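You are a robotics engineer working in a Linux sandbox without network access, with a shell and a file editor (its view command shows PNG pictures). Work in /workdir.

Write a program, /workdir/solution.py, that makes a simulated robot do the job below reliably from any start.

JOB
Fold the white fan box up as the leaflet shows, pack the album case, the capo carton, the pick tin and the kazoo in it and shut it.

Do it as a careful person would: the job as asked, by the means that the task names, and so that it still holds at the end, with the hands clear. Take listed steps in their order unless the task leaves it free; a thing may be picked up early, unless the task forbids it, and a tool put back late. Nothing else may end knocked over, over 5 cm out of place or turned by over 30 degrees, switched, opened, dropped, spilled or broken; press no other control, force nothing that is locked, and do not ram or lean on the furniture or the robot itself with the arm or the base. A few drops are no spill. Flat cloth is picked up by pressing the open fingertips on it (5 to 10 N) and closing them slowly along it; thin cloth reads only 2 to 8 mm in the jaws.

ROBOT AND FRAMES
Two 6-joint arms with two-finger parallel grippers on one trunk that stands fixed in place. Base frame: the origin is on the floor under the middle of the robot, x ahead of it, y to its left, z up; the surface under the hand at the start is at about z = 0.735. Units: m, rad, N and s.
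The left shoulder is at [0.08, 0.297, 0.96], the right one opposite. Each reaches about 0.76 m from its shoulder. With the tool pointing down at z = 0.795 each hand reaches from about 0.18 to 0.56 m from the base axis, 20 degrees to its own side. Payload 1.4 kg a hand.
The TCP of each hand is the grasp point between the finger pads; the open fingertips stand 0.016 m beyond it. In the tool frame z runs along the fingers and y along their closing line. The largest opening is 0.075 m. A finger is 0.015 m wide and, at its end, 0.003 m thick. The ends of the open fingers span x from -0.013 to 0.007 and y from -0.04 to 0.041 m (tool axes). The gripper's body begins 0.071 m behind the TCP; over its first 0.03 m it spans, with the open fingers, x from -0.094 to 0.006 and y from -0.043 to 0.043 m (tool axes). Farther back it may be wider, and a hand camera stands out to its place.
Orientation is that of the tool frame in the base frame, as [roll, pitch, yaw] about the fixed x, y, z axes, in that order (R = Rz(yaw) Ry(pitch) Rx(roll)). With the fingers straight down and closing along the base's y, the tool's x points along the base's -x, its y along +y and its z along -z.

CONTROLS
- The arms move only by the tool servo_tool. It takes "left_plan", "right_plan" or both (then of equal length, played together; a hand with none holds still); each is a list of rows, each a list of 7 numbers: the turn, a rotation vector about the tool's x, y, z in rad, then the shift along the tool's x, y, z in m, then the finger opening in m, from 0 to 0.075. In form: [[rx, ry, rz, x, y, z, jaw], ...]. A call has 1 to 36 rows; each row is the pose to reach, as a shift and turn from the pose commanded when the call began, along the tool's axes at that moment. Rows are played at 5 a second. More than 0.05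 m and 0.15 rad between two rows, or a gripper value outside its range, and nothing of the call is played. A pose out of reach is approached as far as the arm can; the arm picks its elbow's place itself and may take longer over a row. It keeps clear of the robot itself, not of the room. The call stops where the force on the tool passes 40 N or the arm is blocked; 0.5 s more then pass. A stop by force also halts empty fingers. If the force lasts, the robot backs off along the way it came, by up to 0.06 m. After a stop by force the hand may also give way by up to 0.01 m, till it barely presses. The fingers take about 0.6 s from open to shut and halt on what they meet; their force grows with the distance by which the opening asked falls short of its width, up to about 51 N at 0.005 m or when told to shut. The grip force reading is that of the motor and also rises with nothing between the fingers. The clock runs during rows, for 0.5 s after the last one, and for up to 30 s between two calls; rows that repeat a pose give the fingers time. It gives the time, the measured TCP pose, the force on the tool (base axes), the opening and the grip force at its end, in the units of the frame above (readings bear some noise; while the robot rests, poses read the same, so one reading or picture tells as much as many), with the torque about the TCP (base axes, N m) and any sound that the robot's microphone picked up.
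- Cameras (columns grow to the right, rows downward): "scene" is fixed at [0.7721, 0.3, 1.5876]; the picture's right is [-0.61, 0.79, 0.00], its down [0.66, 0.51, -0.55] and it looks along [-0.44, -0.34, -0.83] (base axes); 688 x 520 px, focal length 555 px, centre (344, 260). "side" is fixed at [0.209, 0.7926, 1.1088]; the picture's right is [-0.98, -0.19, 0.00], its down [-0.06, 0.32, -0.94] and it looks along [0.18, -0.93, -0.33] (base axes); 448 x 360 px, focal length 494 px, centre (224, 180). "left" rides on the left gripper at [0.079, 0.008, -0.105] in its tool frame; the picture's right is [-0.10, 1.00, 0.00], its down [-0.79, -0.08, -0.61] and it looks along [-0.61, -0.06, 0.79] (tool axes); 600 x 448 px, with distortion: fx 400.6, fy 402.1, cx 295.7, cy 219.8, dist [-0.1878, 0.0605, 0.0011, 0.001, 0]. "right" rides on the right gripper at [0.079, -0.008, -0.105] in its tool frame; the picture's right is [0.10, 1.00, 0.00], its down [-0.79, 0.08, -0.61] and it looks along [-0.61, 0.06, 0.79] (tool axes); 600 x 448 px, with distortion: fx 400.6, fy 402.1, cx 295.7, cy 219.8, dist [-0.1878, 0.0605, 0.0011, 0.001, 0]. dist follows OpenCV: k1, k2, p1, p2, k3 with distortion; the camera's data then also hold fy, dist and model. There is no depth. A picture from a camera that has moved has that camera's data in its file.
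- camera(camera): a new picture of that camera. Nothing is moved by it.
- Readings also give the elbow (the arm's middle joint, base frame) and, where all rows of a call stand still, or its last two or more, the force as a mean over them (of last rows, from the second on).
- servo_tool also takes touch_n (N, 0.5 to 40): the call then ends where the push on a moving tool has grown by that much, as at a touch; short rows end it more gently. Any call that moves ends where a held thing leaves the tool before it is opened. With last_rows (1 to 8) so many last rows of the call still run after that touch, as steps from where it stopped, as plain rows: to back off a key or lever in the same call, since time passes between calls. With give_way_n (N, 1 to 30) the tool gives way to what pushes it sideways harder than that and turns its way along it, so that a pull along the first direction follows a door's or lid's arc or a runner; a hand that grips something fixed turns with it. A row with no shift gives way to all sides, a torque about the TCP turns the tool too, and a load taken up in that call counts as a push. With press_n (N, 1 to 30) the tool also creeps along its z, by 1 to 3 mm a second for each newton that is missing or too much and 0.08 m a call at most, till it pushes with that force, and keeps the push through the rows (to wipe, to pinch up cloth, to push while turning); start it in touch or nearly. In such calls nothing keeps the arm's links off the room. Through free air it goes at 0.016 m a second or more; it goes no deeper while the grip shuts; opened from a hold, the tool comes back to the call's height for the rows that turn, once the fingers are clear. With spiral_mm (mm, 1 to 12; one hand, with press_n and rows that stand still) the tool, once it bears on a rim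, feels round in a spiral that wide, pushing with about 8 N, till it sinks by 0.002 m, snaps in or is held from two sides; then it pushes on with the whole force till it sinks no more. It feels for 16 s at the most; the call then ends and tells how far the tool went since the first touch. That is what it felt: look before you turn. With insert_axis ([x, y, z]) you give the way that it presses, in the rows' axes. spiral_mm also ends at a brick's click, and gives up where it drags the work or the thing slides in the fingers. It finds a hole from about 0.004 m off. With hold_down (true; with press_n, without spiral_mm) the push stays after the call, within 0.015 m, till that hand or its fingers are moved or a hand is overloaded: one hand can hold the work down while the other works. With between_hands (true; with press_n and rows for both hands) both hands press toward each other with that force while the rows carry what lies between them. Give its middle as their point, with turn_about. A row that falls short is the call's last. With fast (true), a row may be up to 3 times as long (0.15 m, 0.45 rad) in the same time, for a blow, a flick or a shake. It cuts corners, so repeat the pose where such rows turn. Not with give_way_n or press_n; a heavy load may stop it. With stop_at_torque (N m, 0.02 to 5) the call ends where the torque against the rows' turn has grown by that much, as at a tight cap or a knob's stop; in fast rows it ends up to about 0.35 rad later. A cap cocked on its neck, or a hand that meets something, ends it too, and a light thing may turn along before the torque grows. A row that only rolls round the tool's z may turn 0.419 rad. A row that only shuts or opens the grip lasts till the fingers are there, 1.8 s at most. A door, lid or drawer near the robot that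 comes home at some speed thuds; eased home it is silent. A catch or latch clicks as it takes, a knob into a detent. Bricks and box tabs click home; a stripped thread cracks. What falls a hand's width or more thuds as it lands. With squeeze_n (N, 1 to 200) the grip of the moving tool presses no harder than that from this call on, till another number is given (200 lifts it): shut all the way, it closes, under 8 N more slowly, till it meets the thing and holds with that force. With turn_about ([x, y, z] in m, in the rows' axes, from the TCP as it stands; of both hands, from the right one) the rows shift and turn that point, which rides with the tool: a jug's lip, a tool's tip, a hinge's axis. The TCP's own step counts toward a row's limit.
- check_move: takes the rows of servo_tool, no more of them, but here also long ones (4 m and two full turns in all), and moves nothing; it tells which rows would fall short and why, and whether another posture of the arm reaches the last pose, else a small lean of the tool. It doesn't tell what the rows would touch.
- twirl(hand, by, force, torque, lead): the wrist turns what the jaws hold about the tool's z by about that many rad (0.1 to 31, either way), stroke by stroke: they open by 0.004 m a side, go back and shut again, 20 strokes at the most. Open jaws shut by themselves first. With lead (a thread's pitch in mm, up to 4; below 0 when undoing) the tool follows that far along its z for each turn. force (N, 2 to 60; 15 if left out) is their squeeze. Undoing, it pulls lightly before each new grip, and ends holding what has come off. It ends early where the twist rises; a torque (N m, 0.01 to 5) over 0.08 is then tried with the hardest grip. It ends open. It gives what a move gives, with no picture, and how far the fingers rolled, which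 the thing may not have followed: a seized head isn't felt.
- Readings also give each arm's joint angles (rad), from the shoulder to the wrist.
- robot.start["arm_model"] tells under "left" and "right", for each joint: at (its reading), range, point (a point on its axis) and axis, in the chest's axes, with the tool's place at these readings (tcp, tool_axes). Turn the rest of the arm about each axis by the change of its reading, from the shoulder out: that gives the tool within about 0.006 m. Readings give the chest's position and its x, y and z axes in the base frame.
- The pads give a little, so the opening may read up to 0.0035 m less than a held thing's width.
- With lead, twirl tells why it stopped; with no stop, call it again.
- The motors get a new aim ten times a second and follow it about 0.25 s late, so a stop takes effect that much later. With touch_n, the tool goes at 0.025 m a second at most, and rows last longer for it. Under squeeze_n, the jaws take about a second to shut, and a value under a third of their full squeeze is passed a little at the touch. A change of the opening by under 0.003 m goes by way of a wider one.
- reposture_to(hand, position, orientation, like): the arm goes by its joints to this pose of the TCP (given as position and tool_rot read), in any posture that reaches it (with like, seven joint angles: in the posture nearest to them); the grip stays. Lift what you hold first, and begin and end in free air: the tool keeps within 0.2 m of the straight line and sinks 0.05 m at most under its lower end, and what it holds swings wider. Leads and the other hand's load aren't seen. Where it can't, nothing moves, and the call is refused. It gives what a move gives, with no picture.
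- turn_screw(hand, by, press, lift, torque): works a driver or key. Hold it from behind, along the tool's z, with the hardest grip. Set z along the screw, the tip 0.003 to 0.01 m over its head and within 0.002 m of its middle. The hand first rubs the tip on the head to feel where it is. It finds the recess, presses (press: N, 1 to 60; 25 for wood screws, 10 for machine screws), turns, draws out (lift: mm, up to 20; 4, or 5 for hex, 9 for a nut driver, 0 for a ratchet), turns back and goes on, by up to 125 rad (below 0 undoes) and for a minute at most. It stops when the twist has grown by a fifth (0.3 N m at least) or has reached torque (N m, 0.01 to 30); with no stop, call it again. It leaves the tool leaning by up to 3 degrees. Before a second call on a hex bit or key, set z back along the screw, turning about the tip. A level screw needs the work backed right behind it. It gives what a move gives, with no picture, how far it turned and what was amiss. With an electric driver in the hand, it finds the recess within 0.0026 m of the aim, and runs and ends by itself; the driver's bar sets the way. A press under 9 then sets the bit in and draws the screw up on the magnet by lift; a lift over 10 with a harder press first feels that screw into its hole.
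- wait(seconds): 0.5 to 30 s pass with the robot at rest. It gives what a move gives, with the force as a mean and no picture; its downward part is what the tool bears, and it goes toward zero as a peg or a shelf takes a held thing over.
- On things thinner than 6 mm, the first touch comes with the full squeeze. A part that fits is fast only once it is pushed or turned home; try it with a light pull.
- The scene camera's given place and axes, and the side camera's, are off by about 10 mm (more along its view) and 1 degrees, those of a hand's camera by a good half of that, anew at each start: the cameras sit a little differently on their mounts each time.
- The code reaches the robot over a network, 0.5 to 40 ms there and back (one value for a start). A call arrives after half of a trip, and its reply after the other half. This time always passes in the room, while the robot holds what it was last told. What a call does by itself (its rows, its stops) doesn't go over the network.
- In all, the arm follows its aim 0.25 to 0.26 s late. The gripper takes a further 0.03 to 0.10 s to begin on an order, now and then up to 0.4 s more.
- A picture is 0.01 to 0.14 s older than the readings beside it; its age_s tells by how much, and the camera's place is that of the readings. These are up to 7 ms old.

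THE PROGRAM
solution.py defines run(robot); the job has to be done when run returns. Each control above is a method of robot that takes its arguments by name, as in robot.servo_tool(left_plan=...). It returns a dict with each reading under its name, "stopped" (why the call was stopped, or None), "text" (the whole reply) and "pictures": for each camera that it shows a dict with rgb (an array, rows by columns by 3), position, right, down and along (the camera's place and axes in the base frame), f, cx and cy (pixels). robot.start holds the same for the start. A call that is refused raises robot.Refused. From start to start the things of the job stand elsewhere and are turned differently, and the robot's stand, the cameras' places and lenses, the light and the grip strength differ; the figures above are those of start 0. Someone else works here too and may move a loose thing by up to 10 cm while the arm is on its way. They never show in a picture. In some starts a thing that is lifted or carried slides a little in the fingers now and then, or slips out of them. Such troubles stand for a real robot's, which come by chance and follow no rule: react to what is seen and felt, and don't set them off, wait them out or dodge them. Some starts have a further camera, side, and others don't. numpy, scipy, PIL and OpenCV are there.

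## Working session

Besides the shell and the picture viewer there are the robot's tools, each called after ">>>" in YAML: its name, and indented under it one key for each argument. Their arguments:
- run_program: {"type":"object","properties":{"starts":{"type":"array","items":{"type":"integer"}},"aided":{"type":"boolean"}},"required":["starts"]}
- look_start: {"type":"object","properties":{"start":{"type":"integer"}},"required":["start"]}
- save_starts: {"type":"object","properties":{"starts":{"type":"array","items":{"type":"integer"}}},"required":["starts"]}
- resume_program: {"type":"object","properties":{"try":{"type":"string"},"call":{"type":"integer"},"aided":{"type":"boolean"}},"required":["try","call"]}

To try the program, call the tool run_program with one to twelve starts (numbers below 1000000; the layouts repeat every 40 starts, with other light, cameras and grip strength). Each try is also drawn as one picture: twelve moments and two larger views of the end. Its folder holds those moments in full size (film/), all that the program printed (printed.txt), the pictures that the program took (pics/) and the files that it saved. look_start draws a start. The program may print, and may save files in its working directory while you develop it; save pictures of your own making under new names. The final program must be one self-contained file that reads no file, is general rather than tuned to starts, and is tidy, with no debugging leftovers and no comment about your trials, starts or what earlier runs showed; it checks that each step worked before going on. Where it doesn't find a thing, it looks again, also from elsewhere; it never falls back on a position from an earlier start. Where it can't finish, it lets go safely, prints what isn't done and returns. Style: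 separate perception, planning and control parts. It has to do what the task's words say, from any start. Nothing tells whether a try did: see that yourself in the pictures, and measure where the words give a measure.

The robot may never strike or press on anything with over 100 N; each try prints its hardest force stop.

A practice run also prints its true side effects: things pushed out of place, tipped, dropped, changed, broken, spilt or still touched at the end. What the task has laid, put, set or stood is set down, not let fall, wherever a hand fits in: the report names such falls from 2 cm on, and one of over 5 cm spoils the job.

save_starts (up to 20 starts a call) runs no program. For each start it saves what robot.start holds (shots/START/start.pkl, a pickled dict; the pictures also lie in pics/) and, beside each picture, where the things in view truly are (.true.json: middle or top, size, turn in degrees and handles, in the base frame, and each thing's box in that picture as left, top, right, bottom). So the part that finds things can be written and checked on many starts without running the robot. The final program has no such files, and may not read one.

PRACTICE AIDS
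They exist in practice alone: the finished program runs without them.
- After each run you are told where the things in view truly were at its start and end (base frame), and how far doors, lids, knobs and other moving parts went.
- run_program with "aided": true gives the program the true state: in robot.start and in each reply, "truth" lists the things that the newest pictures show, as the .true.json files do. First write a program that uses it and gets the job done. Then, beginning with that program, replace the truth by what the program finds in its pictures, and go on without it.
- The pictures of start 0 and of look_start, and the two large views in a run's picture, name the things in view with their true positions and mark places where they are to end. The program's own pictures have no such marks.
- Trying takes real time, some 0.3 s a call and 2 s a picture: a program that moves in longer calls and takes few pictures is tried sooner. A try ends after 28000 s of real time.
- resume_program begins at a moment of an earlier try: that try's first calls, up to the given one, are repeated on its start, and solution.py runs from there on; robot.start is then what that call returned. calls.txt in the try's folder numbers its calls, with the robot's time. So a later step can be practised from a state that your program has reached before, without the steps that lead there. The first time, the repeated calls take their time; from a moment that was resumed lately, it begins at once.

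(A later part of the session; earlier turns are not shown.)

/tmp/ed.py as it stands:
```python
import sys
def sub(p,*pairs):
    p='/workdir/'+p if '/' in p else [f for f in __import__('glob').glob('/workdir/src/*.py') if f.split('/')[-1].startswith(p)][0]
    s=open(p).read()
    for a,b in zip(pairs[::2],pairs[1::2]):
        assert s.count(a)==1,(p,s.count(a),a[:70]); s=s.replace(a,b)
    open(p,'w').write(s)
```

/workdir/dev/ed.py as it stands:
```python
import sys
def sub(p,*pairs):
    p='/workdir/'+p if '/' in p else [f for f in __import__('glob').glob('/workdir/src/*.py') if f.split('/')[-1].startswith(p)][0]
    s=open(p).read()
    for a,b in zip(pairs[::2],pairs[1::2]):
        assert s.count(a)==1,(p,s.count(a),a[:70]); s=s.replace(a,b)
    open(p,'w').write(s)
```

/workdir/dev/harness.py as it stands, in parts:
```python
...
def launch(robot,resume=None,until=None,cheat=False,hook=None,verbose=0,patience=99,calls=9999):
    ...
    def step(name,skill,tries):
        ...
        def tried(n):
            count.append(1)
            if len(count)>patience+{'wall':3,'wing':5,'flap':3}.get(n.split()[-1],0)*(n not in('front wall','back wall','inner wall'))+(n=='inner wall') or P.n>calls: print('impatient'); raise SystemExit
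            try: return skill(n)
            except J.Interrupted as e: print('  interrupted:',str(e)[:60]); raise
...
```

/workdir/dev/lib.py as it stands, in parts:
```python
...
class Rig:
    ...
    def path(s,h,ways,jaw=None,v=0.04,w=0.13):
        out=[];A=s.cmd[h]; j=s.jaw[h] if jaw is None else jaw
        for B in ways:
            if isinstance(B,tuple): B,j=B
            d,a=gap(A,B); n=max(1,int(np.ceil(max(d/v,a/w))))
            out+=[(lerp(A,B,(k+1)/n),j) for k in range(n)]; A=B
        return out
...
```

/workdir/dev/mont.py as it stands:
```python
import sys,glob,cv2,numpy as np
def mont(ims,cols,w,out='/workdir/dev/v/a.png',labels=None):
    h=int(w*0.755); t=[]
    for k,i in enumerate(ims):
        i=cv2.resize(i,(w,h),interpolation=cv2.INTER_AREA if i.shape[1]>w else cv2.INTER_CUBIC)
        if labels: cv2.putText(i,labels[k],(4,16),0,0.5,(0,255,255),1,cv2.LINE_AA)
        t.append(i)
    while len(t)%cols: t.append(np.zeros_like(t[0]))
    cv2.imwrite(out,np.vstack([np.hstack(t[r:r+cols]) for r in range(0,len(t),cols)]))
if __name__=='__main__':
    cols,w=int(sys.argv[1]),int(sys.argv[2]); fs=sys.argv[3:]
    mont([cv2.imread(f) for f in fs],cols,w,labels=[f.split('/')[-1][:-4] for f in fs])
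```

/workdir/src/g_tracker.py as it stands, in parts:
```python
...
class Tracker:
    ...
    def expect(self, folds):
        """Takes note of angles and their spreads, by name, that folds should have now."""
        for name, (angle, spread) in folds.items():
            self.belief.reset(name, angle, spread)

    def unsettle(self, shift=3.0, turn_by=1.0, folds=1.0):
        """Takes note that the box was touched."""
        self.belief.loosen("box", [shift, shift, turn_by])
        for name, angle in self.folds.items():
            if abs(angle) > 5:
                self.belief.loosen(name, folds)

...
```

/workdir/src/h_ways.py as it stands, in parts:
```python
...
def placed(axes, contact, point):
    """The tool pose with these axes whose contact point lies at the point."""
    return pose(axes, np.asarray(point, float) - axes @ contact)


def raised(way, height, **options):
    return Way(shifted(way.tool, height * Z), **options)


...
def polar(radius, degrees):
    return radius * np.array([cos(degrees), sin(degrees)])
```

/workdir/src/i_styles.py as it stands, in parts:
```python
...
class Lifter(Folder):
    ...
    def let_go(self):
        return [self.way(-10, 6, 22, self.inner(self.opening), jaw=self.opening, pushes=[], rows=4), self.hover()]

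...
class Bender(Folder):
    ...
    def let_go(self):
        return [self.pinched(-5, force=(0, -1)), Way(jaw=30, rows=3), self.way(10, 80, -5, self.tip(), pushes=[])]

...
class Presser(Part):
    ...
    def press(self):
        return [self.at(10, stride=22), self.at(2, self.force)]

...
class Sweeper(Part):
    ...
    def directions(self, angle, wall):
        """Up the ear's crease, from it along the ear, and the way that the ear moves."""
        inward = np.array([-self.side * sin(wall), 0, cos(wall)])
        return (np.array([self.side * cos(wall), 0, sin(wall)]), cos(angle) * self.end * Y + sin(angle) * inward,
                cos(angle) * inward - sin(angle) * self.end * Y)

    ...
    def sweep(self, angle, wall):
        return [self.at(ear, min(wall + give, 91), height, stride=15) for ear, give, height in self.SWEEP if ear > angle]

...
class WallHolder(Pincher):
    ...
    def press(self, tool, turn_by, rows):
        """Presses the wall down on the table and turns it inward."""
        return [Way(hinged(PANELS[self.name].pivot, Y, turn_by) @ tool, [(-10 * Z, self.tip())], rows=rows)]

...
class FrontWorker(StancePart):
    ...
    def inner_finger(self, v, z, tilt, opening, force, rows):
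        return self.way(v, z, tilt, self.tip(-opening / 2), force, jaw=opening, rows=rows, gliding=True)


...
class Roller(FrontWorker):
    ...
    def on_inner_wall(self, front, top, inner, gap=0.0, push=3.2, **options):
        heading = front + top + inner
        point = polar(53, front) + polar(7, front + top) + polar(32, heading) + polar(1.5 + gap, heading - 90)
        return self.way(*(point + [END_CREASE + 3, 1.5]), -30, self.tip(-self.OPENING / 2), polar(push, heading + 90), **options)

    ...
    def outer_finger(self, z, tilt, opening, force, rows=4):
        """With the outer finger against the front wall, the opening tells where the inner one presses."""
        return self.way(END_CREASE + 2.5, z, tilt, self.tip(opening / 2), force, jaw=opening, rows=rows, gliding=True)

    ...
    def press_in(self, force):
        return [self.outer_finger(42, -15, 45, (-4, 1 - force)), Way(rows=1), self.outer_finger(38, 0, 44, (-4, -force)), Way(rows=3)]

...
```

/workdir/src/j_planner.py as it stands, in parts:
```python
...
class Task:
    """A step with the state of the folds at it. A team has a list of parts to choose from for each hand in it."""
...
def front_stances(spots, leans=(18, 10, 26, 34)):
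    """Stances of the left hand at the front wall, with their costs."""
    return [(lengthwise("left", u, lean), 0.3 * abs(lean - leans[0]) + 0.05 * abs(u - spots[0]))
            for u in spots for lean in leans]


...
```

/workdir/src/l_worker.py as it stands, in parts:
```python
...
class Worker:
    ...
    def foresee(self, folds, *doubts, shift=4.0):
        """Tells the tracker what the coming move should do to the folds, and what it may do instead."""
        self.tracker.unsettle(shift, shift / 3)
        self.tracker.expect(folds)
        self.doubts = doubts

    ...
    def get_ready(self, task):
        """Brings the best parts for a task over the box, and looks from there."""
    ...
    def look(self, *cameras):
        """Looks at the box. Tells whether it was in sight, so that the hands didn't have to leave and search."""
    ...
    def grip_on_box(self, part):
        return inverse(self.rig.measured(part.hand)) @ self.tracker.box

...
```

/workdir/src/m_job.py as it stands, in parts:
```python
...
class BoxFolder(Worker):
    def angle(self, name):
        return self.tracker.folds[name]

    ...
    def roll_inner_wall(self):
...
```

```bash
cd /workdir; PYTHONPATH=dev python - <<'EOF'
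from ed import sub
sub('i_','''    def on_inner_wall(self, front, top, inner, gap=0.0, push=3.2, **options):
        heading = front + top + inner
        point = polar(53, front) + polar(7, front + top) + polar(32, heading) + polar(1.5 + gap, heading - 90)
        return self.way(*(point + [END_CREASE + 3, 1.5]), -30, self.tip(-self.OPENING / 2), polar(push, heading + 90), **options)

    def hover(self):
        return raised(self.on_inner_wall(30, 55, 5, 20, 0), 45, jaw=self.OPENING, pushes=[])

    def stand_up(self, front, top, inner):
        return [self.on_inner_wall(front, top, inner, 16, 0, stride=20), Way(rows=2)] + [
            self.on_inner_wall(angle, 62, inner + 4, rows=3) for angle in np.linspace(front + 5, 90, 6)]
''','''    def on_inner_wall(self, front, top, inner, gap=0.0, **options):
        heading, push = front + top + inner, 0 if gap else np.interp(front, (10, 90), (1, 3.4))
        point = polar(53, front) + polar(7, front + top) + polar(30, heading) + polar(1.5 + gap, heading - 90)
        return self.way(*(point + [END_CREASE + 3, 1.5]), np.interp(front, (10, 50), (-18, -30)), self.tip(-self.OPENING / 2),
                        polar(push, heading + 70), **options)

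    def hover(self):
        return raised(self.on_inner_wall(15, 60, 3, 22), 55, jaw=self.OPENING)

    def get_behind(self, front, top, inner):
        return [self.on_inner_wall(front, top, inner, 16, stride=20), Way(rows=2)]

    def raise_wall(self, start, end, inner):
        return [self.on_inner_wall(front, 66, inner + 3, rows=3) for front in np.linspace(start, end, 5)[1:]]
''','''[self.hover(), *self.stand_up(25, 55, 5)[::7], self.press_in(10)[2]''','''[self.hover(), self.get_behind(12, 60, 3)[0], *self.raise_wall(12, 90, 3)[1::2], self.press_in(10)[2]''')
sub('m_','''        self.do((holder, holder.press(held, 93 - holder.angle, 5)))
        self.tracker.expect({"near wall": (90, 3)})
        self.tracker.unsettle(4, 1.5)
        if not self.look(roller.hand):
            return
        grip, angles = self.grip_on_box(holder), [self.angle(name) for name in ("front wall", "wall top", "inner wall")]
''','''        self.do((holder, holder.press(held, 3, 4)))
        if not self.look(roller.hand):
            return
        grip = self.grip_on_box(holder)
        front, top, inner = (self.angle(name) for name in ("front wall", "wall top", "inner wall"))
''','''        self.do((roller, roller.stand_up(*angles)))
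''','''        self.do((roller, roller.get_behind(front, top, inner) + roller.raise_wall(front, 55, inner)))
        self.do((holder, holder.press(held, 93 - holder.angle, 5)))
        self.do((roller, roller.raise_wall(55, 90, inner)))
''','''self.foresee({"front wall": (28, 8), "wall top": (58, 7), "inner wall": (5, 5)},
                     {"front wall": (28, 8), "wall top": (5, 5), "inner wall": (45, 15)},
                     {"front wall": (28, 8), "wall top": (15, 12), "inner wall": (5, 5)})''','''self.foresee(*({"front wall": (12, 6), "wall top": (top, 8), "inner wall": (inner, 4 + inner / 4)}
                       for top, inner in ((62, 2), (5, 50), (20, 2))))''','''for inner in (5, 30, 60)))''','''for inner in (5, 30, 60)),
                     {"front wall": (12, 6), "wall top": (75, 12), "inner wall": (2, 4), "far wall": (73, 4), "near wall": (77, 4),
                      "far front ear": (80, 4), "near front ear": (80, 4)})''')
EOF
cat > solution.py <<'EOF'
import sys; sys.path.insert(0,'/workdir/dev')
import harness
def run(robot): harness.launch(robot,resume='/workdir/runs/078_start0/inner_wall.pkl',patience=1,until='back wall')
EOF
```

```text
(no output)
```

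>>> resume_program:
  try: "078_start0"
  call: 167
  aided: true

```text
start 0: the program ran to its end; ended at 522 s after 25 calls; force stops 0; side effects: none; picture: runs/079_start0/film.png
truly, at the start (base frame, m): white fan box middle [0.335, -0.064, 0.736], turned -172.0 degrees; album case middle [0.357, 0.255, 0.754], turned -84.0 degrees; white fan box inside top [0.335, -0.066, 0.738], turned -172.0 degrees; capo carton middle [0.432, 0.265, 0.755], turned -81.0 degrees; pick tin middle [0.279, 0.245, 0.753], turned -87.0 degrees; kazoo middle [0.501, 0.274, 0.756], turned -86.0 degrees; white fan box right side middle [0.218, -0.081, 0.736], turned to 0.0 degrees (shut 90.0, open 0.0); white fan box front wall middle [0.32, 0.043, 0.736], turned to -0.0 degrees (shut 90.0, open 0.0); white fan box right front ear middle [0.203, 0.026, 0.736], turned to -0.0 degrees (shut 90.0, open 0.0); white fan box wall top middle [0.316, 0.073, 0.736], turned to -0.0 degrees (shut 90.0, open 0.0); white fan box inner wall middle [0.312, 0.102, 0.736], turned to 0.0 degrees (shut 90.0, open 0.0); white fan box right back ear middle [0.233, -0.187, 0.736], turned to 0.0 degrees (shut 90.0, open 0.0); white fan box back wall middle [0.35, -0.171, 0.736], turned to -0.0 degrees (shut 90.0, open 0.0); white fan box left side middle [0.452, -0.048, 0.736], turned to 0.0 degrees (shut 90.0, open 0.0); white fan box left front ear middle [0.437, 0.059, 0.736], turned to -0.0 degrees (shut 90.0, open 0.0); goods board middle [0.39, 0.259, 0.739], turned -82.0 degrees
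truly, at the end (base frame, m): white fan box middle [0.424, -0.133, 0.737], turned -174.0 degrees; album case middle [0.357, 0.255, 0.754], turned -84.0 degrees; white fan box inside top [0.425, -0.135, 0.738], turned -174.0 degrees; capo carton middle [0.432, 0.265, 0.755], turned -81.0 degrees; pick tin middle [0.279, 0.245, 0.753], turned -87.0 degrees; kazoo middle [0.501, 0.274, 0.756], turned -86.0 degrees; white fan box wall top middle [0.417, -0.055, 0.79], turned to 84.9 degrees (shut 90.0, open 0.0); white fan box inner wall middle [0.417, -0.059, 0.764], turned to 94.3 degrees (shut 90.0, open 0.0); white fan box front wall middle [0.416, -0.051, 0.763], turned to 89.5 degrees (shut 90.0, open 0.0); white fan box right front ear middle [0.354, -0.061, 0.764], turned to 89.6 degrees (shut 90.0, open 0.0); white fan box right side middle [0.333, -0.142, 0.763], turned to 88.9 degrees (shut 90.0, open 0.0); white fan box left side middle [0.516, -0.124, 0.763], turned to 88.9 degrees (shut 90.0, open 0.0); white fan box left back ear middle [0.495, -0.208, 0.764], turned to 83.4 degrees (shut 90.0, open 0.0); white fan box right back ear middle [0.37, -0.223, 0.764], turned to 78.5 degrees (shut 90.0, open 0.0); white fan box back wall middle [0.435, -0.241, 0.737], turned to -0.0 degrees (shut 90.0, open 0.0); white fan box right lid wing middle [0.338, -0.357, 0.737], turned to 0.1 degrees (shut 90.0, open 0.0)
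truly, parts that move: white fan box right side turns from 90 (shut) to 0 (open) degrees: 0 at the start, 0 to 92 on the way, 88.9 at the end; white fan box front wall turns from 90 (shut) to 0 (open) degrees: -0 at the start, -0.1 to 89.8 on the way, 89.5 at the end; white fan box right front ear turns from 90 (shut) to 0 (open) degrees: -0 at the start, -0 to 89.6 on the way, 89.6 at the end; white fan box wall top turns from 90 (shut) to 0 (open) degrees: -0 at the start, -0 to 106.6 on the way, 84.9 at the end; white fan box inner wall turns from 90 (shut) to 0 (open) degrees: 0 at the start, 0 to 104 on the way, 94.3 at the end; white fan box right back ear turns from 90 (shut) to 0 (open) degrees: 0 at the start, 0 to 82.9 on the way, 78.5 at the end; white fan box back wall turns from 90 (shut) to 0 (open) degrees: -0 at the start, -0.2 to 0.2 on the way, -0 at the end; white fan box left side turns from 90 (shut) to 0 (open) degrees: 0 at the start, 0 to 90 on the way, 88.9 at the end
```

```bash
cd /workdir; R=$(ls runs | tail -1); cat runs/$R/trace.txt; python dev/lc.py $R 152 200 | cut -c1-250
```

```text
inner wall @167 t459
 [170] l+r box [ 419 -141    5] e[-1.6  4.1  1.5] FW=12/12 WT=59/62 FS=69/69 ffe=78/78 fbe=83/84 NS=76/77 nfe=82/81 nbe=82/83
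   Roller-l(f-1 l18) WallHolder-r(f-1 l40)
 [173] l box [ 420 -140    5] e[-2.1  3.9  1.3] NS=76/81
  [181] ['roll_inner_wall:169'] stopped in row 7 (left hand): the held thing left the tool; the commanded pose is now the measured one
  [182] ['roll_inner_wall:169'] heard: click, click
  [182] ['roll_inner_wall:169'] stopped in row 28 (left hand): the held thing left the tool; the commanded pose is now the measured one
 [187] l+r box [ 417 -134    6] e[-7.2 -1.4  0.5] FW=91/90 WT=75/83 IW=103/96 FS=87/89 ffe=88/90 NS=88/89 nfe=88/90
   TopPresser-l(f-1 l18)
impatient
end @ 192
168 roll_inner_wall:146 t462  L tip[ 16. 197.  93.] aim[ 16. 196.  93.] F[ 1. -0. -1.] w59.7 g0 R tip[-114.  -37.   93.] aim[-115.  -37.   92.] F[-0. -2. -1.] w45.1 g0 | [ 421. -145.    4.] e [-2.  4.  1.] FS=69 NS=77 ffe=78 fbe=84 nfe=81 nbe=83 FW=1
171 hold_near_wall:103 t465  L tip[ 15. 197.  94.] aim[ 15. 195.  93.] F[ 1. -1. -0.] w59.7 g0 R tip[-96. -35.  21.] aim[-96. -35.  22.] F[-1.  0.  1.] w2.2 g51 | [ 422. -144.    4.] e [-3.  3.  2.]  
172 roll_inner_wall:148 t466  R tip[-96. -37.  20.] aim[-95. -35.  22.] F[-0.  0.  9.] w2.2 g51 | [ 422. -144.    4.] e [-3.  3.  2.] NS=81 
174 roll_inner_wall:159 t470  L tip[ 16. 118.  63.] aim[ 16. 121.  62.] F[-1.  1. -0.] w59.7 g0 R tip[-97. -38.  20.] aim[-95. -36.  22.] F[-1.  0.  9.] w2.2 g51 | [ 422. -144.    4.] e [-2.  4.  1.] FW=46 WT=76 IW=2 
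175 roll_inner_wall:160 t472  R tip[-94. -37.  19.] aim[-90. -35.  22.] F[-7. -1. 11.] w2.7 g51 | [ 422. -144.    4.] e [-2.  4.  1.] NS=92 nfe=88 
176 roll_inner_wall:161 t475  L tip[14. 78. 53.] aim[16. 77. 55.] F[-0.  3.  3.] w59.7 g0 | [ 423. -144.    4.] e [-3.  4.  1.] FS=70 ffe=108 FW=72 WT=83 
177 roll_inner_wall:164 t480  L tip[16. 53. 49.] aim[16. 62. 40.] F[-2.  6. 12.] w44.8 g0 R tip[-88. -39.  19.] aim[-85. -37.  22.] F[-6. -3. 11.] w2.7 g50 | [ 423. -144.    4.] e [-9.  7.  3.] FS=88 ffe=138 FW=88 WT=79 IW=16 
178 roll_inner_wall:164 t488  L tip[ 7. 53. 11.] aim[16. 62. 40.] F[0. 3. 4.] w44.3 g3 R tip[-88. -38.  19.] aim[-86. -37.  22.] F[-6. -2. 11.] w2.7 g51 | [ 424. -144.    4.] e [-9.  7.  3.] FS=90 ffe=90 WT=97 IW=39 
179 roll_inner_wall:166 t491  L tip[12. 64.  2.] aim[16. 72. 16.] F[ 2. -3. -3.] w25.9 g23 | [ 424. -144.    4.] e [-9.  7.  3.] WT=95 IW=65 
180 roll_inner_wall:168 t493  L tip[12. 64.  5.] aim[15. 71. 16.] F[0. 0. 0.] w24.8 g8 R tip[-88. -35.  21.] aim[-87. -37.  22.] F[-1.  0.  1.] w14.6 g0 | [ 427. -142.    5.] e [-11.   6.   2.] WT=91 IW=71 
181 roll_inner_wall:169 t494  L tip[11. 79.  6.] aim[16. 78. 15.] F[ 2. -2. -0.] w13.2 g4 | [ 425. -134.    6.] e [-9. -2.  1.] NS=88 FW=90 WT=75 IW=104 stopped in row 7 (left hand): the held thing left the tool; the commanded pose is now the measure
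182 roll_inner_wall:169 t501  L tip[11. 82.  5.] aim[16. 78. 15.] F[-1.  2. -0.] w13.0 g0 R tip[-89. -36.  21.] aim[-87. -37.  22.] F[-0.  0. -0.] w14.6 g0 | [ 424. -134.    6.] e [-8. -2.  1.] WT=82 IW=97 stopped in row 28 (left hand): the held thin
183 roll_inner_wall:169 t505  L tip[11. 83.  6.] aim[16. 78. 15.] F[-0. -1. -2.] w12.4 g0 | [ 424. -133.    6.] e [-8. -3.  1.] nbe=78 
184 roll_inner_wall:171 t507  L tip[17. 80. 92.] aim[16. 78. 92.] F[-1.  1. -2.] w30.5 g0 | [ 424. -133.    6.] e [-8. -3.  1.]  
185 roll_inner_wall:172 t509  R tip[-94. -30.  95.] aim[-93. -35.  95.] F[ 0. -0. -1.] w44.6 g0 | [ 424. -133.    6.] e [-8. -3.  1.]  
188 lock_front:182 t514  L tip[15. 77. 92.] aim[14. 76. 91.] F[ 0. -0. -1.] w30.5 g0 R tip[-177. -236.  250.] aim[-175. -237.  249.] F[-1.  0. -1.] w44.6 g0 | [ 424. -133.    6.] e [-7. -1.  0.]  
189 lock_front:182 t515  L tip[  7.  75. 115.] aim[  6.  77. 112.] F[ 3. -4.  0.] w3.0 g0 | [ 424. -133.    6.] e [-7. -1.  0.]  
191 lock_front:185 t519  L tip[-2. 85. 46.] aim[ 6. 77. 58.] F[-1. -0. 26.] w2.7 g0 | [ 424. -133.    6.] e [-7. -1.  1.] WT=85 IW=95 
192 lock_front:186 t522  L tip[  8.  76. 112.] aim[  6.  77. 112.] F[-2.  0. -1.] w3.0 g0 R tip[-178. -236.  251.] aim[-175. -237.  249.] F[ 0.  1. -1.] w44.6 g0 | [ 424. -133.    6.] e [-7. -1.  1.]  
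```

```bash
cd /workdir; PYTHONPATH=dev python - <<'EOF'
from ed import sub
sub('i_','''    OPENING = 60

    def on_inner_wall(self, front, top, inner, gap=0.0, **options):
        heading, push = front + top + inner, 0 if gap else np.interp(front, (10, 90), (1, 3.4))
        point = polar(53, front) + polar(7, front + top) + polar(30, heading) + polar(1.5 + gap, heading - 90)
        return self.way(*(point + [END_CREASE + 3, 1.5]), np.interp(front, (10, 50), (-18, -30)), self.tip(-self.OPENING / 2),
                        polar(push, heading + 70), **options)

    def hover(self):
        return raised(self.on_inner_wall(15, 60, 3, 22), 55, jaw=self.OPENING)
''','''    OPENING = 24

    def on_inner_wall(self, front, top, inner, gap=0.0, **options):
        heading, push = front + top + inner, 0 if gap else np.interp(front, (10, 90), (1, 4))
        point = polar(53, front) + polar(7, front + top) + polar(12, heading) + polar(1.5 + gap, heading - 90)
        return self.way(*(point + [END_CREASE + 3, 1.5]), -40, self.tip(-self.OPENING / 2), polar(push, heading + 55), **options)

    def hover(self):
        return raised(self.on_inner_wall(15, 60, 3, 30), 70, jaw=self.OPENING)
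''','''self.on_inner_wall(front, top, inner, 16, stride=20)''','''self.on_inner_wall(front, top, inner, 22, stride=20)''','''self.on_inner_wall(front, 66, inner + 3, rows=3)''','''self.on_inner_wall(front, 68, inner + 3, rows=3)''',
'''        return [self.outer_finger(44, -30, 48, (-4, -3), 5), Way(rows=2)]''','''        return [self.outer_finger(44, -30, 48, (-4.5, -2.5), 6), Way(rows=3)]''',
'''        return [self.at(115, wall - 5, 33), clear, raised(clear, 55)]
''','''        return [self.at(115, wall - 5, 33), clear, raised(clear, 55)]

    def on_wall(self, wall, gap=0.0, **options):
        """Outside the ear's wall, near its top edge."""
        up, inward, _ = self.directions(90, wall)
        blade = SHUT_BLADE @ self.axes.T
        point = np.array([self.side * SIDE_CREASE, self.end * 50, CARD / 2]) + 38 * up
        return Way(placed(self.axes, TIP_Z * Z, point - ((blade[blade @ up < 15] @ inward).max() + CARD / 2 + gap) * inward), **options)

    def right_wall(self, wall):
        """Pushes the wall, which the sweep has bent outward, upright once more."""
        outside = self.on_wall(wall - 6, 10, stride=20)
        return [raised(outside, 50), Way(rows=2), outside, self.on_wall(92, pushes=[(-2 * self.side * X, TIP_Z * Z)], stride=8),
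                Way(rows=6), replace(outside, pushes=[]), raised(outside, 50)]
''','''self.at(-17, wall, 18), *self.sweep(0, wall)[1::2]]''','''self.at(-17, wall, 18), *self.sweep(0, wall)[1::2], self.on_wall(wall - 6, 10)]''')
sub('m_','''        self.do((sweeper, sweeper.let_go(lean)))
''','''        self.do((sweeper, sweeper.let_go(lean)))
        if name == "far front ear":
            self.do((sweeper, sweeper.right_wall(lean)))
''','''        self.do((holder, holder.press(held, 93 - holder.angle, 5)))
        self.do((roller, roller.raise_wall(55, 90, inner)))''','''        self.do((holder, holder.press(held, 93 - holder.angle, 5)))
        grip = self.grip_on_box(holder)
        self.do((roller, roller.raise_wall(55, 90, inner)))''','''        grip = self.grip_on_box(holder)
        front, top, inner''','''        front, top, inner''',
'''        if self.angle("wall top") + self.angle("inner wall") < 160:
            self.roll_inner_wall()
            return False
        presser, = self.get_ready(tasks[1])
        self.foresee({"wall top": (82, 2), "inner wall": (96, 2), "front wall": (92, 1)}, shift=2)
        self.rig.heard = ""
        self.do((presser, presser.press(23)))
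        self.do((presser, presser.let_go()))
        return "click" in self.rig.heard
''','''        self.rig.heard = ""
        if self.angle("wall top") + self.angle("inner wall") < 160 or self.pressed_in_vain:
            self.roll_inner_wall()
            self.pressed_in_vain = False
        else:
            presser, = self.get_ready(tasks[1])
            self.do((presser, presser.press(20)))
            self.do((presser, presser.let_go()))
            self.pressed_in_vain = True
        if "click" in self.rig.heard:
            self.foresee({name: (TRAY[name], 1) for name in ("front wall", "wall top", "inner wall")}, shift=2)
        return "click" in self.rig.heard
''')
sub('j_','''"front wall": 92, "wall top": 82, "inner wall": 96''','''"front wall": 90, "wall top": 83, "inner wall": 96''')
EOF
grep -n "pressed_in_vain" src/*.py; cat runs/063_start0/printed.txt | head -70
```

```text
src/m_job.py:182:        if self.angle("wall top") + self.angle("inner wall") < 160 or self.pressed_in_vain:
src/m_job.py:184:            self.pressed_in_vain = False
src/m_job.py:189:            self.pressed_in_vain = True
 [3] sc box [340 -57   8] e[5.4 7.  0.1] 
 [5] r box [334 -64   8] e[-1.  -0.   0.1] 
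 [7] r box [332 -67   8] e[-2.7 -3.2  0.2] 
far wall @25 t46
   Lifter-r(f1 l0)
 [32] r box [333 -67   9] e[-1.3 -1.8  0.6] FS=6/7
 [36] r box [326 -67   9] e[-0.8 -1.5  1.2] FS=16/18
 [40] r box [322 -68  10] e[-1.3 -1.9  0.5] FS=29/29
 [44] r box [319 -67  10] e[-0.5 -1.4  0.9] FS=40/40
   Bender-r(f1 l0)
 [50] r box [321 -67  11] e[-0.3 -1.2  0.5] FS=76/77
near wall @50 t137
  carry to [ 395. -170.    0.]
   Lifter-r(f-1 l0)
 [63] r box [ 405 -168   -2] e[-1.4 -0.8  0.5] NS=11/12
 [67] r box [ 409 -167   -2] e[-1.1  0.3  0.4] NS=25/26
 [71] r box [ 411 -167   -2] e[-1.3 -0.6  1.2] NS=35/35
   Bender-r(f1 l-10)
 [79] r box [ 409 -165   -2] e[-3.1  2.7  1.1] NS=76/76
near back ear @79 t257
   Sweeper-r(y-90 0 0) Presser-l(y-2 5 -35)
 [90] r+l box [ 410 -168   -1] e[-3.7  0.7  0.9] NS=72/70 nbe=84/83
far back ear @90 t280
   Sweeper-r(y-90 0 12) Presser-l(y-2 5 -35)
 [100] r+l box [ 405 -168   -2] e[-3.6  0.8  0.5] FS=72/71 fbe=84/84
far front ear @100 t302
  carry to [ 420. -120.   10.]
   Sweeper-l(y-3 12 -24) Presser-r(y1 5 20)
 [118] l+r box [ 419 -127    9] e[-3.5  2.6  0.8] ffe=0/74
   Sweeper-l(y45 12 -12) Presser-r(y1 5 20)
 [128] l+r box [ 420 -128    9] e[-3.3  1.8  0.6] ffe=79/78
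near front ear @128 t372
   Sweeper-r(y90 0 12) Presser-l(y-2 5 -35)
 [139] r+l box [ 419 -129    8] e[-3.5  1.4  0.3] nfe=82/81
front wall @139 t396
   Scooper-l(f-1 l18) WallHolder-r(f-1 l33)
 [152] l+r box [ 417 -142    5] e[-2.4  2.9  1. ] FW=46/45
inner wall @152 t422
   Roller-l(f-1 l18) WallHolder-r(f-1 l33)
 [158] l LOST box [ 417 -142    5] e[-3.2  1.   1. ] NS=90/92 nfe=84/88
 [169] l+r box [ 421 -141    6] e[-2.8  3.5  1.7] FW=45/67 WT=1/47 IW=1/20 FS=78/78 ffe=84/83 NS=77/77 nfe=88/83
 [173] l+r LOST box [ 421 -141    6] e[-2.8  3.5  1.7] FW=45/52 WT=1/42 ffe=84/78
 [176] sc+l+r box [ 423 -139    6] e[-0.7  5.3  2.1] WT=-2/42 IW=-5/19 ffe=80/78
 [179] l LOST box [ 423 -139    6] e[-1.7  3.3  1.1] NS=90/92
 [181] sc+l LOST box [ 423 -139    6] e[-1.7  3.3  1.1] 
 [186] sc LOST box [ 422 -143    7] e[-4.7  0.3  1.1] NS=90/77
 [190] r box [ 426 -143    7] e[-1.3 -0.   0.9] FW=50/50 IW=-8/19 NS=93/77 nfe=90/81
 [194] l+r LOST box [ 426 -143    7] e[-1.3 -0.   0.9] 
 [197] sc+l+r LOST box [ 426 -143    7] e[-1.3 -0.   0.9] 
 [202] sc LOST box [ 419 -144    8] e[-8.3 -1.   1.9] 
 [206] r box [ 425 -144    7] e[-1.6 -0.5  0.8] 
 [210] l+r LOST box [ 425 -144    7] e[-1.6 -0.5  0.8] 
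 [213] sc+l+r LOST box [ 425 -144    7] e[-1.6 -0.5  0.8] 
 [218] sc LOST box [ 418 -145    8] e[-8.6 -1.5  1.8] 
 [222] r box [ 425 -143    7] e[-1.8 -0.1  0.9] 
 [226] l+r LOST box [ 425 -143    7] e[-1.8 -0.1  0.9] 
 [229] sc+l+r LOST box [ 425 -143    7] e[-1.8 -0.1  0.9] 
 [234] sc LOST box [ 418 -144    8] e[-8.8 -1.1  1.9] 
 [238] r box [ 425 -143    7] e[-2.2 -0.4  0.9] NS=88/77
  interrupted: the box doesn't lie where the hands can work on it
 [241] sc+l+r box [ 425 -144    7] e[-1.7 -1.   0.8] NS=76/77 nfe=86/81
 [245] l+r LOST box [ 425 -144    7] e[-1.7 -1.   0.8] 
 [248] sc+l+r LOST box [ 425 -144    7] e[-1.7 -1.   0.8] 
 [253] sc LOST box [ 421 -145    8] e[-5.7 -2.   1.8] 
 [257] r box [ 425 -143    7] e[-1.6  0.2  0.9] 
 [261] l+r LOST box [ 425 -143    7] e[-1.6  0.2  0.9] 
 [264] sc+l+r box [ 427 -139    7] e[-0.   4.3  1.3] IW=-10/19 nfe=81/81
 [267] l LOST box [ 427 -139    7] e[-4.   1.3  1.3] NS=90/92 nfe=81/89
 [269] sc+l LOST box [ 427 -139    7] e[-4.   1.3  1.3] 
 [274] sc LOST box [ 429 -143    8] e[-5.  -1.7  1.3] NS=90/77
```

```bash
cd /workdir; PYTHONPATH=dev python - <<'EOF'
from ed import sub
sub('m_','''        if self.angle("wall top") + self.angle("inner wall") < 160 or self.pressed_in_vain:
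            self.roll_inner_wall()
            self.pressed_in_vain = False
        else:
            presser, = self.get_ready(tasks[1])
            self.do((presser, presser.press(20)))
            self.do((presser, presser.let_go()))
            self.pressed_in_vain = True
        if "click" in self.rig.heard:
            self.foresee({name: (TRAY[name], 1) for name in ("front wall", "wall top", "inner wall")}, shift=2)
        return "click" in self.rig.heard
''','''        if self.is_rolled():
            seater, = self.get_ready(tasks[1])
            self.tracker.unsettle(6, 2)
            self.do((seater, seater.straddle() + seater.seat() + seater.let_go()))
        else:
            self.roll_inner_wall()
        if "click" not in self.rig.heard and self.is_rolled():
            presser, = self.get_ready(tasks[2])
            self.do((presser, presser.press(20) + presser.let_go()))
        if "click" in self.rig.heard:
            self.foresee({name: (TRAY[name], 1) for name in ("front wall", "wall top", "inner wall")}, shift=2)
        return "click" in self.rig.heard

    def is_rolled(self):
        return sum(map(self.angle, ("front wall", "wall top", "inner wall"))) > 245
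''')
sub('i_','''    def seat(self):
        """Nudges the inner wall on, a little farther each time, so that the tabs come to rest over their slots."""
        ways = [self.way(END_CREASE - 3.5, 13, 0, self.tip(), (0, -3), jaw=15, rows=5, gliding=True)]
        for opening in (11.3, 10.5, 9.7, 9):
            ways += [Way(jaw=opening, rows=7), Way(jaw=opening + 3.2, rows=4)]
        return ways

    def let_go(self):
        return [Way(jaw=30, pushes=[], rows=3), self.way(END_CREASE - 3.5, 90, 0, self.tip())]

''','','''class Roller(FrontWorker):
    """Rolls the inner wall over the ears and down into the box."""
    works = ("front wall",)
''','''class Seater(FrontWorker):
    """Pinches the inner wall, which hangs in the box, to the front wall."""
    works = ("front wall",)
    MIDDLE = END_CREASE - 3.5

    def hover(self):
        return self.way(self.MIDDLE - 8, 100, 0, self.tip(), jaw=50, pushes=[])

    def straddle(self):
        return [self.way(self.MIDDLE - 8, 14, 0, self.tip(), stride=18), Way(rows=2)]

    def seat(self):
        """Nudges the inner wall on, a little farther each time, so that the tabs come to rest over their slots."""
        ways = [self.way(self.MIDDLE, 13, 0, self.tip(), (0, -2), jaw=15, rows=5, gliding=True)]
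        for opening in (11.3, 10.5, 9.7, 9):
            ways += [Way(jaw=opening, rows=7), Way(jaw=opening + 3.2, rows=4)]
        return ways

    def let_go(self):
        return [Way(jaw=30, pushes=[], rows=3), self.way(self.MIDDLE, 90, 0, self.tip())]

    def preview(self):
        return [self.hover(), self.seat()[0]]


class Roller(Seater):
    """Rolls the inner wall over the ears and down into the box."""
''','''[self.outer_finger(24, 0, 41, (-3, -8)), self.outer_finger(15, 0, 34, (-3, -5)), self.outer_finger(14, 0, 24, (-2, -3))]''','''[self.outer_finger(24, 0, 41, (-3, -7)), self.outer_finger(16, 0, 34, (-3, -4)), self.outer_finger(14, 0, 24, (-2, -2))]''')
sub('j_','''        Task("TopPresser", TRAY,''','''        Task("Seater", TRAY, [[[Seater(*stance) for stance in front_stances((10, -10))]]]),
        Task("TopPresser", TRAY,''')
EOF
sed -i "s/+(n=='inner wall') or/ or/" dev/harness.py
cat > solution.py <<'EOF'
import sys; sys.path.insert(0,'/workdir/dev')
import harness
def run(robot): harness.launch(robot,resume='/workdir/runs/063_start0/far_front_ear.pkl',patience=2)
EOF
ls runs/063_start0/*.pkl
```

```text
runs/063_start0/far_back_ear.pkl
runs/063_start0/far_front_ear.pkl
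runs/063_start0/far_wall.pkl
runs/063_start0/front_wall.pkl
runs/063_start0/inner_wall.pkl
runs/063_start0/log.pkl
runs/063_start0/near_back_ear.pkl
runs/063_start0/near_front_ear.pkl
runs/063_start0/near_wall.pkl
```

>>> resume_program:
  try: "063_start0"
  call: 100
  aided: true

```text
start 0: the program ran to its end; ended at 610 s after 114 calls; force stops 0; side effects: none; picture: runs/080_start0/film.png
truly, at the start (base frame, m): white fan box middle [0.335, -0.064, 0.736], turned -172.0 degrees; album case middle [0.357, 0.255, 0.754], turned -84.0 degrees; white fan box inside top [0.335, -0.066, 0.738], turned -172.0 degrees; capo carton middle [0.432, 0.265, 0.755], turned -81.0 degrees; pick tin middle [0.279, 0.245, 0.753], turned -87.0 degrees; kazoo middle [0.501, 0.274, 0.756], turned -86.0 degrees; white fan box right side middle [0.218, -0.081, 0.736], turned to 0.0 degrees (shut 90.0, open 0.0); white fan box front wall middle [0.32, 0.043, 0.736], turned to -0.0 degrees (shut 90.0, open 0.0); white fan box right front ear middle [0.203, 0.026, 0.736], turned to -0.0 degrees (shut 90.0, open 0.0); white fan box wall top middle [0.316, 0.073, 0.736], turned to -0.0 degrees (shut 90.0, open 0.0); white fan box inner wall middle [0.312, 0.102, 0.736], turned to 0.0 degrees (shut 90.0, open 0.0); white fan box right back ear middle [0.233, -0.187, 0.736], turned to 0.0 degrees (shut 90.0, open 0.0); white fan box back wall middle [0.35, -0.171, 0.736], turned to -0.0 degrees (shut 90.0, open 0.0); white fan box left side middle [0.452, -0.048, 0.736], turned to 0.0 degrees (shut 90.0, open 0.0); white fan box left front ear middle [0.437, 0.059, 0.736], turned to -0.0 degrees (shut 90.0, open 0.0); goods board middle [0.39, 0.259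, 0.739], turned -82.0 degrees
truly, at the end (base frame, m): white fan box middle [0.416, -0.119, 0.736], turned -169.0 degrees; album case middle [0.357, 0.255, 0.754], turned -84.0 degrees; white fan box inside top [0.416, -0.12, 0.738], turned -169.0 degrees; capo carton middle [0.432, 0.265, 0.755], turned -81.0 degrees; pick tin middle [0.279, 0.245, 0.753], turned -87.0 degrees; kazoo middle [0.501, 0.274, 0.756], turned -86.0 degrees; white fan box inner wall middle [0.397, -0.022, 0.807], turned to 7.0 degrees (shut 90.0, open 0.0); white fan box wall top middle [0.394, -0.008, 0.781], turned to 61.6 degrees (shut 90.0, open 0.0); white fan box front wall middle [0.397, -0.022, 0.757], turned to 51.8 degrees (shut 90.0, open 0.0); white fan box right back ear middle [0.364, -0.212, 0.769], turned to 82.7 degrees (shut 90.0, open 0.0); white fan box right side middle [0.32, -0.138, 0.762], turned to 77.0 degrees (shut 90.0, open 0.0); white fan box left front ear middle [0.468, -0.023, 0.769], turned to 79.6 degrees (shut 90.0, open 0.0); white fan box right front ear middle [0.332, -0.052, 0.769], turned to 82.4 degrees (shut 90.0, open 0.0); white fan box left side middle [0.511, -0.1, 0.763], turned to 77.6 degrees (shut 90.0, open 0.0); white fan box back wall middle [0.437, -0.225, 0.736], turned to 0.0 degrees (shut 90.0, open 0.0); white fan box left back ear middle [0.499, -0.185, 0.769], turned to 83.8 degrees (shut 90.0, open 0.0)
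truly, parts that move: white fan box right side turns from 90 (shut) to 0 (open) degrees: 0 at the start, 0 to 129.5 on the way, 77 at the end; white fan box front wall turns from 90 (shut) to 0 (open) degrees: -0 at the start, -0.6 to 90.1 on the way, 51.8 at the end; white fan box right front ear turns from 90 (shut) to 0 (open) degrees: -0 at the start, -0 to 140.9 on the way, 82.4 at the end; white fan box wall top turns from 90 (shut) to 0 (open) degrees: -0 at the start, -0.1 to 104.4 on the way, 61.6 at the end; white fan box inner wall turns from 90 (shut) to 0 (open) degrees: 0 at the start, 0 to 18.6 on the way, 7 at the end; white fan box right back ear turns from 90 (shut) to 0 (open) degrees: 0 at the start, -0.3 to 141.2 on the way, 82.7 at the end; white fan box back wall turns from 90 (shut) to 0 (open) degrees: -0 at the start, -0.6 to 0.5 on the way, 0 at the end; white fan box left side turns from 90 (shut) to 0 (open) degrees: 0 at the start, 0 to 131 on the way, 77.6 at the end
```

```bash
cd /workdir; R=$(ls runs | tail -1); cat runs/$R/trace.txt
```

```text
far front ear @100 t302
  carry to [ 420. -145.   10.]
 [103] l box [ 405 -168   -2] e[-4.1  1.4  0.6] FS=72/71 fbe=84/84 NS=72/70 nbe=83/83
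   Sweeper-l(y47 12 -24) Presser-r(y1 5 20)
 [119] l+r box [ 415 -149   11] e[-5.6  2.3  1.6] FS=78/78 ffe=31/79
 [130] l+r box [ 413 -147   11] e[-5.6  2.8  1.3] ffe=79/80
near front ear @130 t405
   Sweeper-r(y90 0 12) Presser-l(y-2 5 -35)
 [141] r+l box [ 416 -148   11] e[-4.   2.6  0.7] nfe=81/82
front wall @141 t430
   Scooper-l(f-1 l18) WallHolder-r(f-1 l33)
 [154] l+r box [ 412 -160    8] e[-1.5  2.3  1.2] FW=47/47 NS=78/77
wall top @154 t456
  carry to [ 395. -120.   10.]
   Creaser-l(f-1 l18) WallHolder-r(f-1 l33)
 [168] l box [ 398 -119   10] e[-1.9  2.2  1.4] NS=79/84
 [176] l+r box [ 398 -117   11] e[-2.3  4.1  1.5] FW=13/12 WT=59/61
inner wall @176 t509
   Roller-l(f-1 l18) WallHolder-r(f-1 l40)
 [194] l+r box [ 404 -116   11] e[-4.2  3.1  1.3] FW=59/62 WT=59/69 IW=29/5
 [198] l+r box [ 404 -116   11] e[-3.9  4.   1.3] FW=59/52
 [201] l LOST box [ 404 -116   11] e[-3.9  3.   0.3] 
 [203] sc+l box [ 406 -117   12] e[-2.2  1.9  0.5] WT=57/62
 [214] l+r box [ 413 -116   12] e[-3.2  3.3  1.1] FW=56/52 WT=49/62 IW=16/7
impatient
end @ 214
```

```bash
cd /workdir; python dev/lc.py 080_start0 179 214 | cut -c1-230
```

```text
181 hold_near_wall:105 t516  L tip[ 13. 183.  89.] aim[ 15. 181.  91.] F[ 0.  0. -0.] w23.8 g0 R tip[-95. -36.  21.] aim[-95. -35.  22.] F[-1.  1.  0.] w2.2 g51 | [ 402. -120.   10.] e [-4.  3.  1.] NS=80 
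182 roll_inner_wall:150 t518  R tip[-95. -37.  20.] aim[-94. -35.  22.] F[-0.  1. 10.] w2.2 g51 | [ 402. -120.   10.] e [-4.  3.  1.] NS=83 
184 roll_inner_wall:160 t522  L tip[ 17. 112.  58.] aim[ 16. 116.  55.] F[-1.  2.  0.] w23.5 g0 R tip[-97. -37.  20.] aim[-96. -35.  22.] F[-0. -0.  9.] w2.2 g51 | [ 402. -120.   10.] e [-2.  3.  1.] FW=50 WT=67 
185 roll_inner_wall:161 t524  L tip[ 17. 111.  59.] aim[ 16. 116.  55.] F[-1.  2. -0.] w23.5 g0 R tip[-93. -37.  19.] aim[-90. -35.  22.] F[-6. -1. 11.] w2.7 g51 | [ 402. -120.   10.] e [-2.  3.  1.] NS=92 nfe=89 
186 roll_inner_wall:163 t527  L tip[15. 73. 64.] aim[16. 78. 56.] F[-2.  4.  5.] w23.5 g0 | [ 403. -120.   10.] e [-3.  3.  1.] ffe=99 FW=84 WT=64 
187 roll_inner_wall:166 t533  L tip[14. 51. 52.] aim[16. 62. 40.] F[-2.  7. 12.] w45.1 g2 | [ 403. -120.   10.] e [-3.  3.  1.] FS=85 ffe=116 FW=90 WT=73 IW=16 
188 roll_inner_wall:166 t540  L tip[13. 50. 52.] aim[16. 62. 40.] F[-2.  5. 16.] w44.8 g5 R tip[-93. -37.  19.] aim[-91. -35.  22.] F[-7. -1. 10.] w2.7 g51 | [ 404. -120.   10.] e [-3.  3.  1.] ffe=102 
189 roll_inner_wall:166 t547  | [ 404. -121.   10.] e [-3.  4.  1.] ffe=97 
190 roll_inner_wall:166 t555  L tip[13. 49. 52.] aim[16. 62. 40.] F[-2.  5. 21.] w44.6 g2 R tip[-93. -37.  19.] aim[-92. -35.  22.] F[-5. -1. 12.] w2.7 g51 | [ 404. -121.   10.] e [-2.  4.  1.] IW=14 
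191 roll_inner_wall:173 t556  L tip[15. 83. 88.] aim[16. 78. 92.] F[ 1. -1. -1.] w29.7 g0 | [ 404. -121.   10.] e [-2.  4.  1.] FS=78 ffe=82 FW=62 WT=68 IW=5 
192 roll_inner_wall:174 t558  R tip[-93. -35.  94.] aim[-93. -35.  95.] F[-1. -1. -1.] w44.6 g0 | [ 408. -119.   10.] e [-6.  2.  1.] NS=77 nfe=82 
195 roll_inner_wall:148 t561  L tip[14. 83. 88.] aim[15. 78. 92.] F[ 0. -1. -1.] w29.7 g0 R tip[-114.  -35.   91.] aim[-113.  -35.   93.] F[ 2. -1.  0.] w44.6 g0 | [ 408. -119.   10.] e [-4.  3.  1.]  
196 roll_inner_wall:148 t564  L tip[ 12. 183.  91.] aim[ 16. 181.  91.] F[ 1. -1. -1.] w23.5 g0 | [ 408. -120.   10.] e [-4.  4.  1.] ffe=80 FW=52 WT=62 
199 hold_near_wall:105 t567  L tip[ 11. 183.  91.] aim[ 15. 181.  91.] F[ 1. -1. -0.] w23.5 g0 R tip[-96. -35.  22.] aim[-95. -35.  22.] F[-1.  0.  1.] w2.2 g51 | [ 408. -119.   11.] e [-4.  3.  0.] NS=79 
200 roll_inner_wall:150 t569  R tip[-96. -36.  20.] aim[-94. -35.  22.] F[-1.  1. 11.] w2.2 g51 | [ 408. -119.   11.] e [-4.  3.  0.] NS=82 
204 roll_inner_wall:160 t573  L tip[ 15. 104.  56.] aim[ 16. 111.  51.] F[-0.  0.  2.] w23.8 g1 R tip[-97. -35.  20.] aim[-96. -34.  22.] F[-2. -1. 12.] w2.2 g51 | [ 408. -119.   11.] e [-2.  2.  0.] FW=55 WT=76 
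205 roll_inner_wall:161 t575  R tip[-93. -36.  20.] aim[-90. -35.  22.] F[-5.  1. 12.] w2.7 g51 | [ 408. -119.   11.] e [-2.  2.  0.] NS=92 nfe=89 
206 roll_inner_wall:163 t578  L tip[13. 72. 61.] aim[16. 76. 50.] F[-3.  7. 11.] w23.5 g0 R tip[-93. -36.  20.] aim[-90. -35.  22.] F[-5. -0. 10.] w2.4 g50 | [ 408. -119.   11.] e [-2.  2.  0.] ffe=108 FW=90 WT=61 
207 roll_inner_wall:166 t584  L tip[12. 55. 51.] aim[16. 62. 40.] F[-2.  6. 13.] w45.6 g5 | [ 409. -119.   11.] e [-3.  2.  1.] FS=86 ffe=112 WT=72 IW=19 
208 roll_inner_wall:166 t591  L tip[12. 54. 51.] aim[16. 62. 40.] F[-2.  6. 15.] w44.3 g5 R tip[-93. -36.  20.] aim[-91. -35.  22.] F[-5. -0. 12.] w2.4 g51 | [ 409. -120.   11.] e [-2.  3.  1.] ffe=100 
209 roll_inner_wall:166 t598  L tip[11. 53. 51.] aim[16. 62. 40.] F[-2.  5. 18.] w44.8 g2 | [ 410. -120.   11.] e [-3.  3.  1.] ffe=96 
210 roll_inner_wall:166 t606  L tip[12. 52. 50.] aim[16. 62. 40.] F[-2.  6. 19.] w44.8 g1 R tip[-93. -36.  20.] aim[-92. -35.  22.] F[-5. -1. 11.] w2.4 g51 | [ 411. -121.   10.] e [-3.  4.  2.] IW=17 
211 roll_inner_wall:173 t608  L tip[14. 82. 89.] aim[16. 78. 92.] F[ 1. -2. -0.] w29.7 g0 | [ 411. -121.   10.] e [-3.  4.  2.] FS=78 ffe=80 FW=56 WT=65 IW=7 
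212 roll_inner_wall:174 t610  R tip[-94. -36.  94.] aim[-93. -35.  95.] F[-0.  0. -1.] w45.4 g0 | [ 416. -119.   11.] e [-8.  2.  1.] NS=77 nfe=82 FW=52 WT=62 
```

```bash
cd /workdir; PYTHONPATH=dev python - <<'EOF'
from ed import sub
sub('i_','''    OPENING = 24

    def on_inner_wall(self, front, top, inner, gap=0.0, **options):
        heading, push = front + top + inner, 0 if gap else np.interp(front, (10, 90), (1, 4))
        point = polar(53, front) + polar(7, front + top) + polar(12, heading) + polar(1.5 + gap, heading - 90)
        return self.way(*(point + [END_CREASE + 3, 1.5]), -40, self.tip(-self.OPENING / 2), polar(push, heading + 55), **options)

    def hover(self):
        return raised(self.on_inner_wall(15, 60, 3, 30), 70, jaw=self.OPENING)
''','''
    def on_inner_wall(self, front, top, inner, gap=0.0, rows=3):
        heading, push = front + top + inner, 0 if gap else np.interp(front, (10, 90), (1, 4))
        point = polar(53, front) + polar(7, front + top) + polar(12, heading) + polar(1.5 + gap, heading - 90)
        return self.inner_finger(*(point + [END_CREASE + 3, 1.5]), -40, np.interp(front, (15, 60), (20, 50)),
                                 polar(push, heading + 55), rows)

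    def hover(self):
        return raised(self.on_inner_wall(15, 60, 3, 30), 70, jaw=20, pushes=[])
''','''self.on_inner_wall(front, top, inner, 22, stride=20)''','''self.on_inner_wall(front, top, inner, 22, 5)''','''self.on_inner_wall(front, 68, inner + 3, rows=3)''','''self.on_inner_wall(front, 64, inner + 3)''',
'''[self.outer_finger(44, -30, 48, (-4.5, -2.5), 6), Way(rows=3)]''','''[self.outer_finger(34, -40, 57, (-5, -3), 6), Way(rows=3)]''',
'''[self.outer_finger(42, -15, 45, (-4, 1 - force)), Way(rows=1), self.outer_finger(38, 0, 44, (-4, -force)), Way(rows=3)]''',
'''[self.outer_finger(33, -24, 51, (-5, 1 - force)), Way(rows=1), self.outer_finger(30, -6, 45, (-4, -force), 5), Way(rows=3)]''',
'''[self.outer_finger(24, 0, 41, (-3, -7)),''','''[self.outer_finger(23, 0, 41, (-3, -7)),''')
sub('m_','''roller.tip(-22))[1] < 41''','''roller.tip(-22))[1] < 40''')
EOF
cat > solution.py <<'EOF'
import sys; sys.path.insert(0,'/workdir/dev')
import harness
def run(robot): harness.launch(robot,resume='/workdir/runs/080_start0/inner_wall.pkl',patience=1)
EOF
python dev/rl.py 080_start0 119
```

```text
119 True [-5.6  2.3  1.6] ffe=31/79
```

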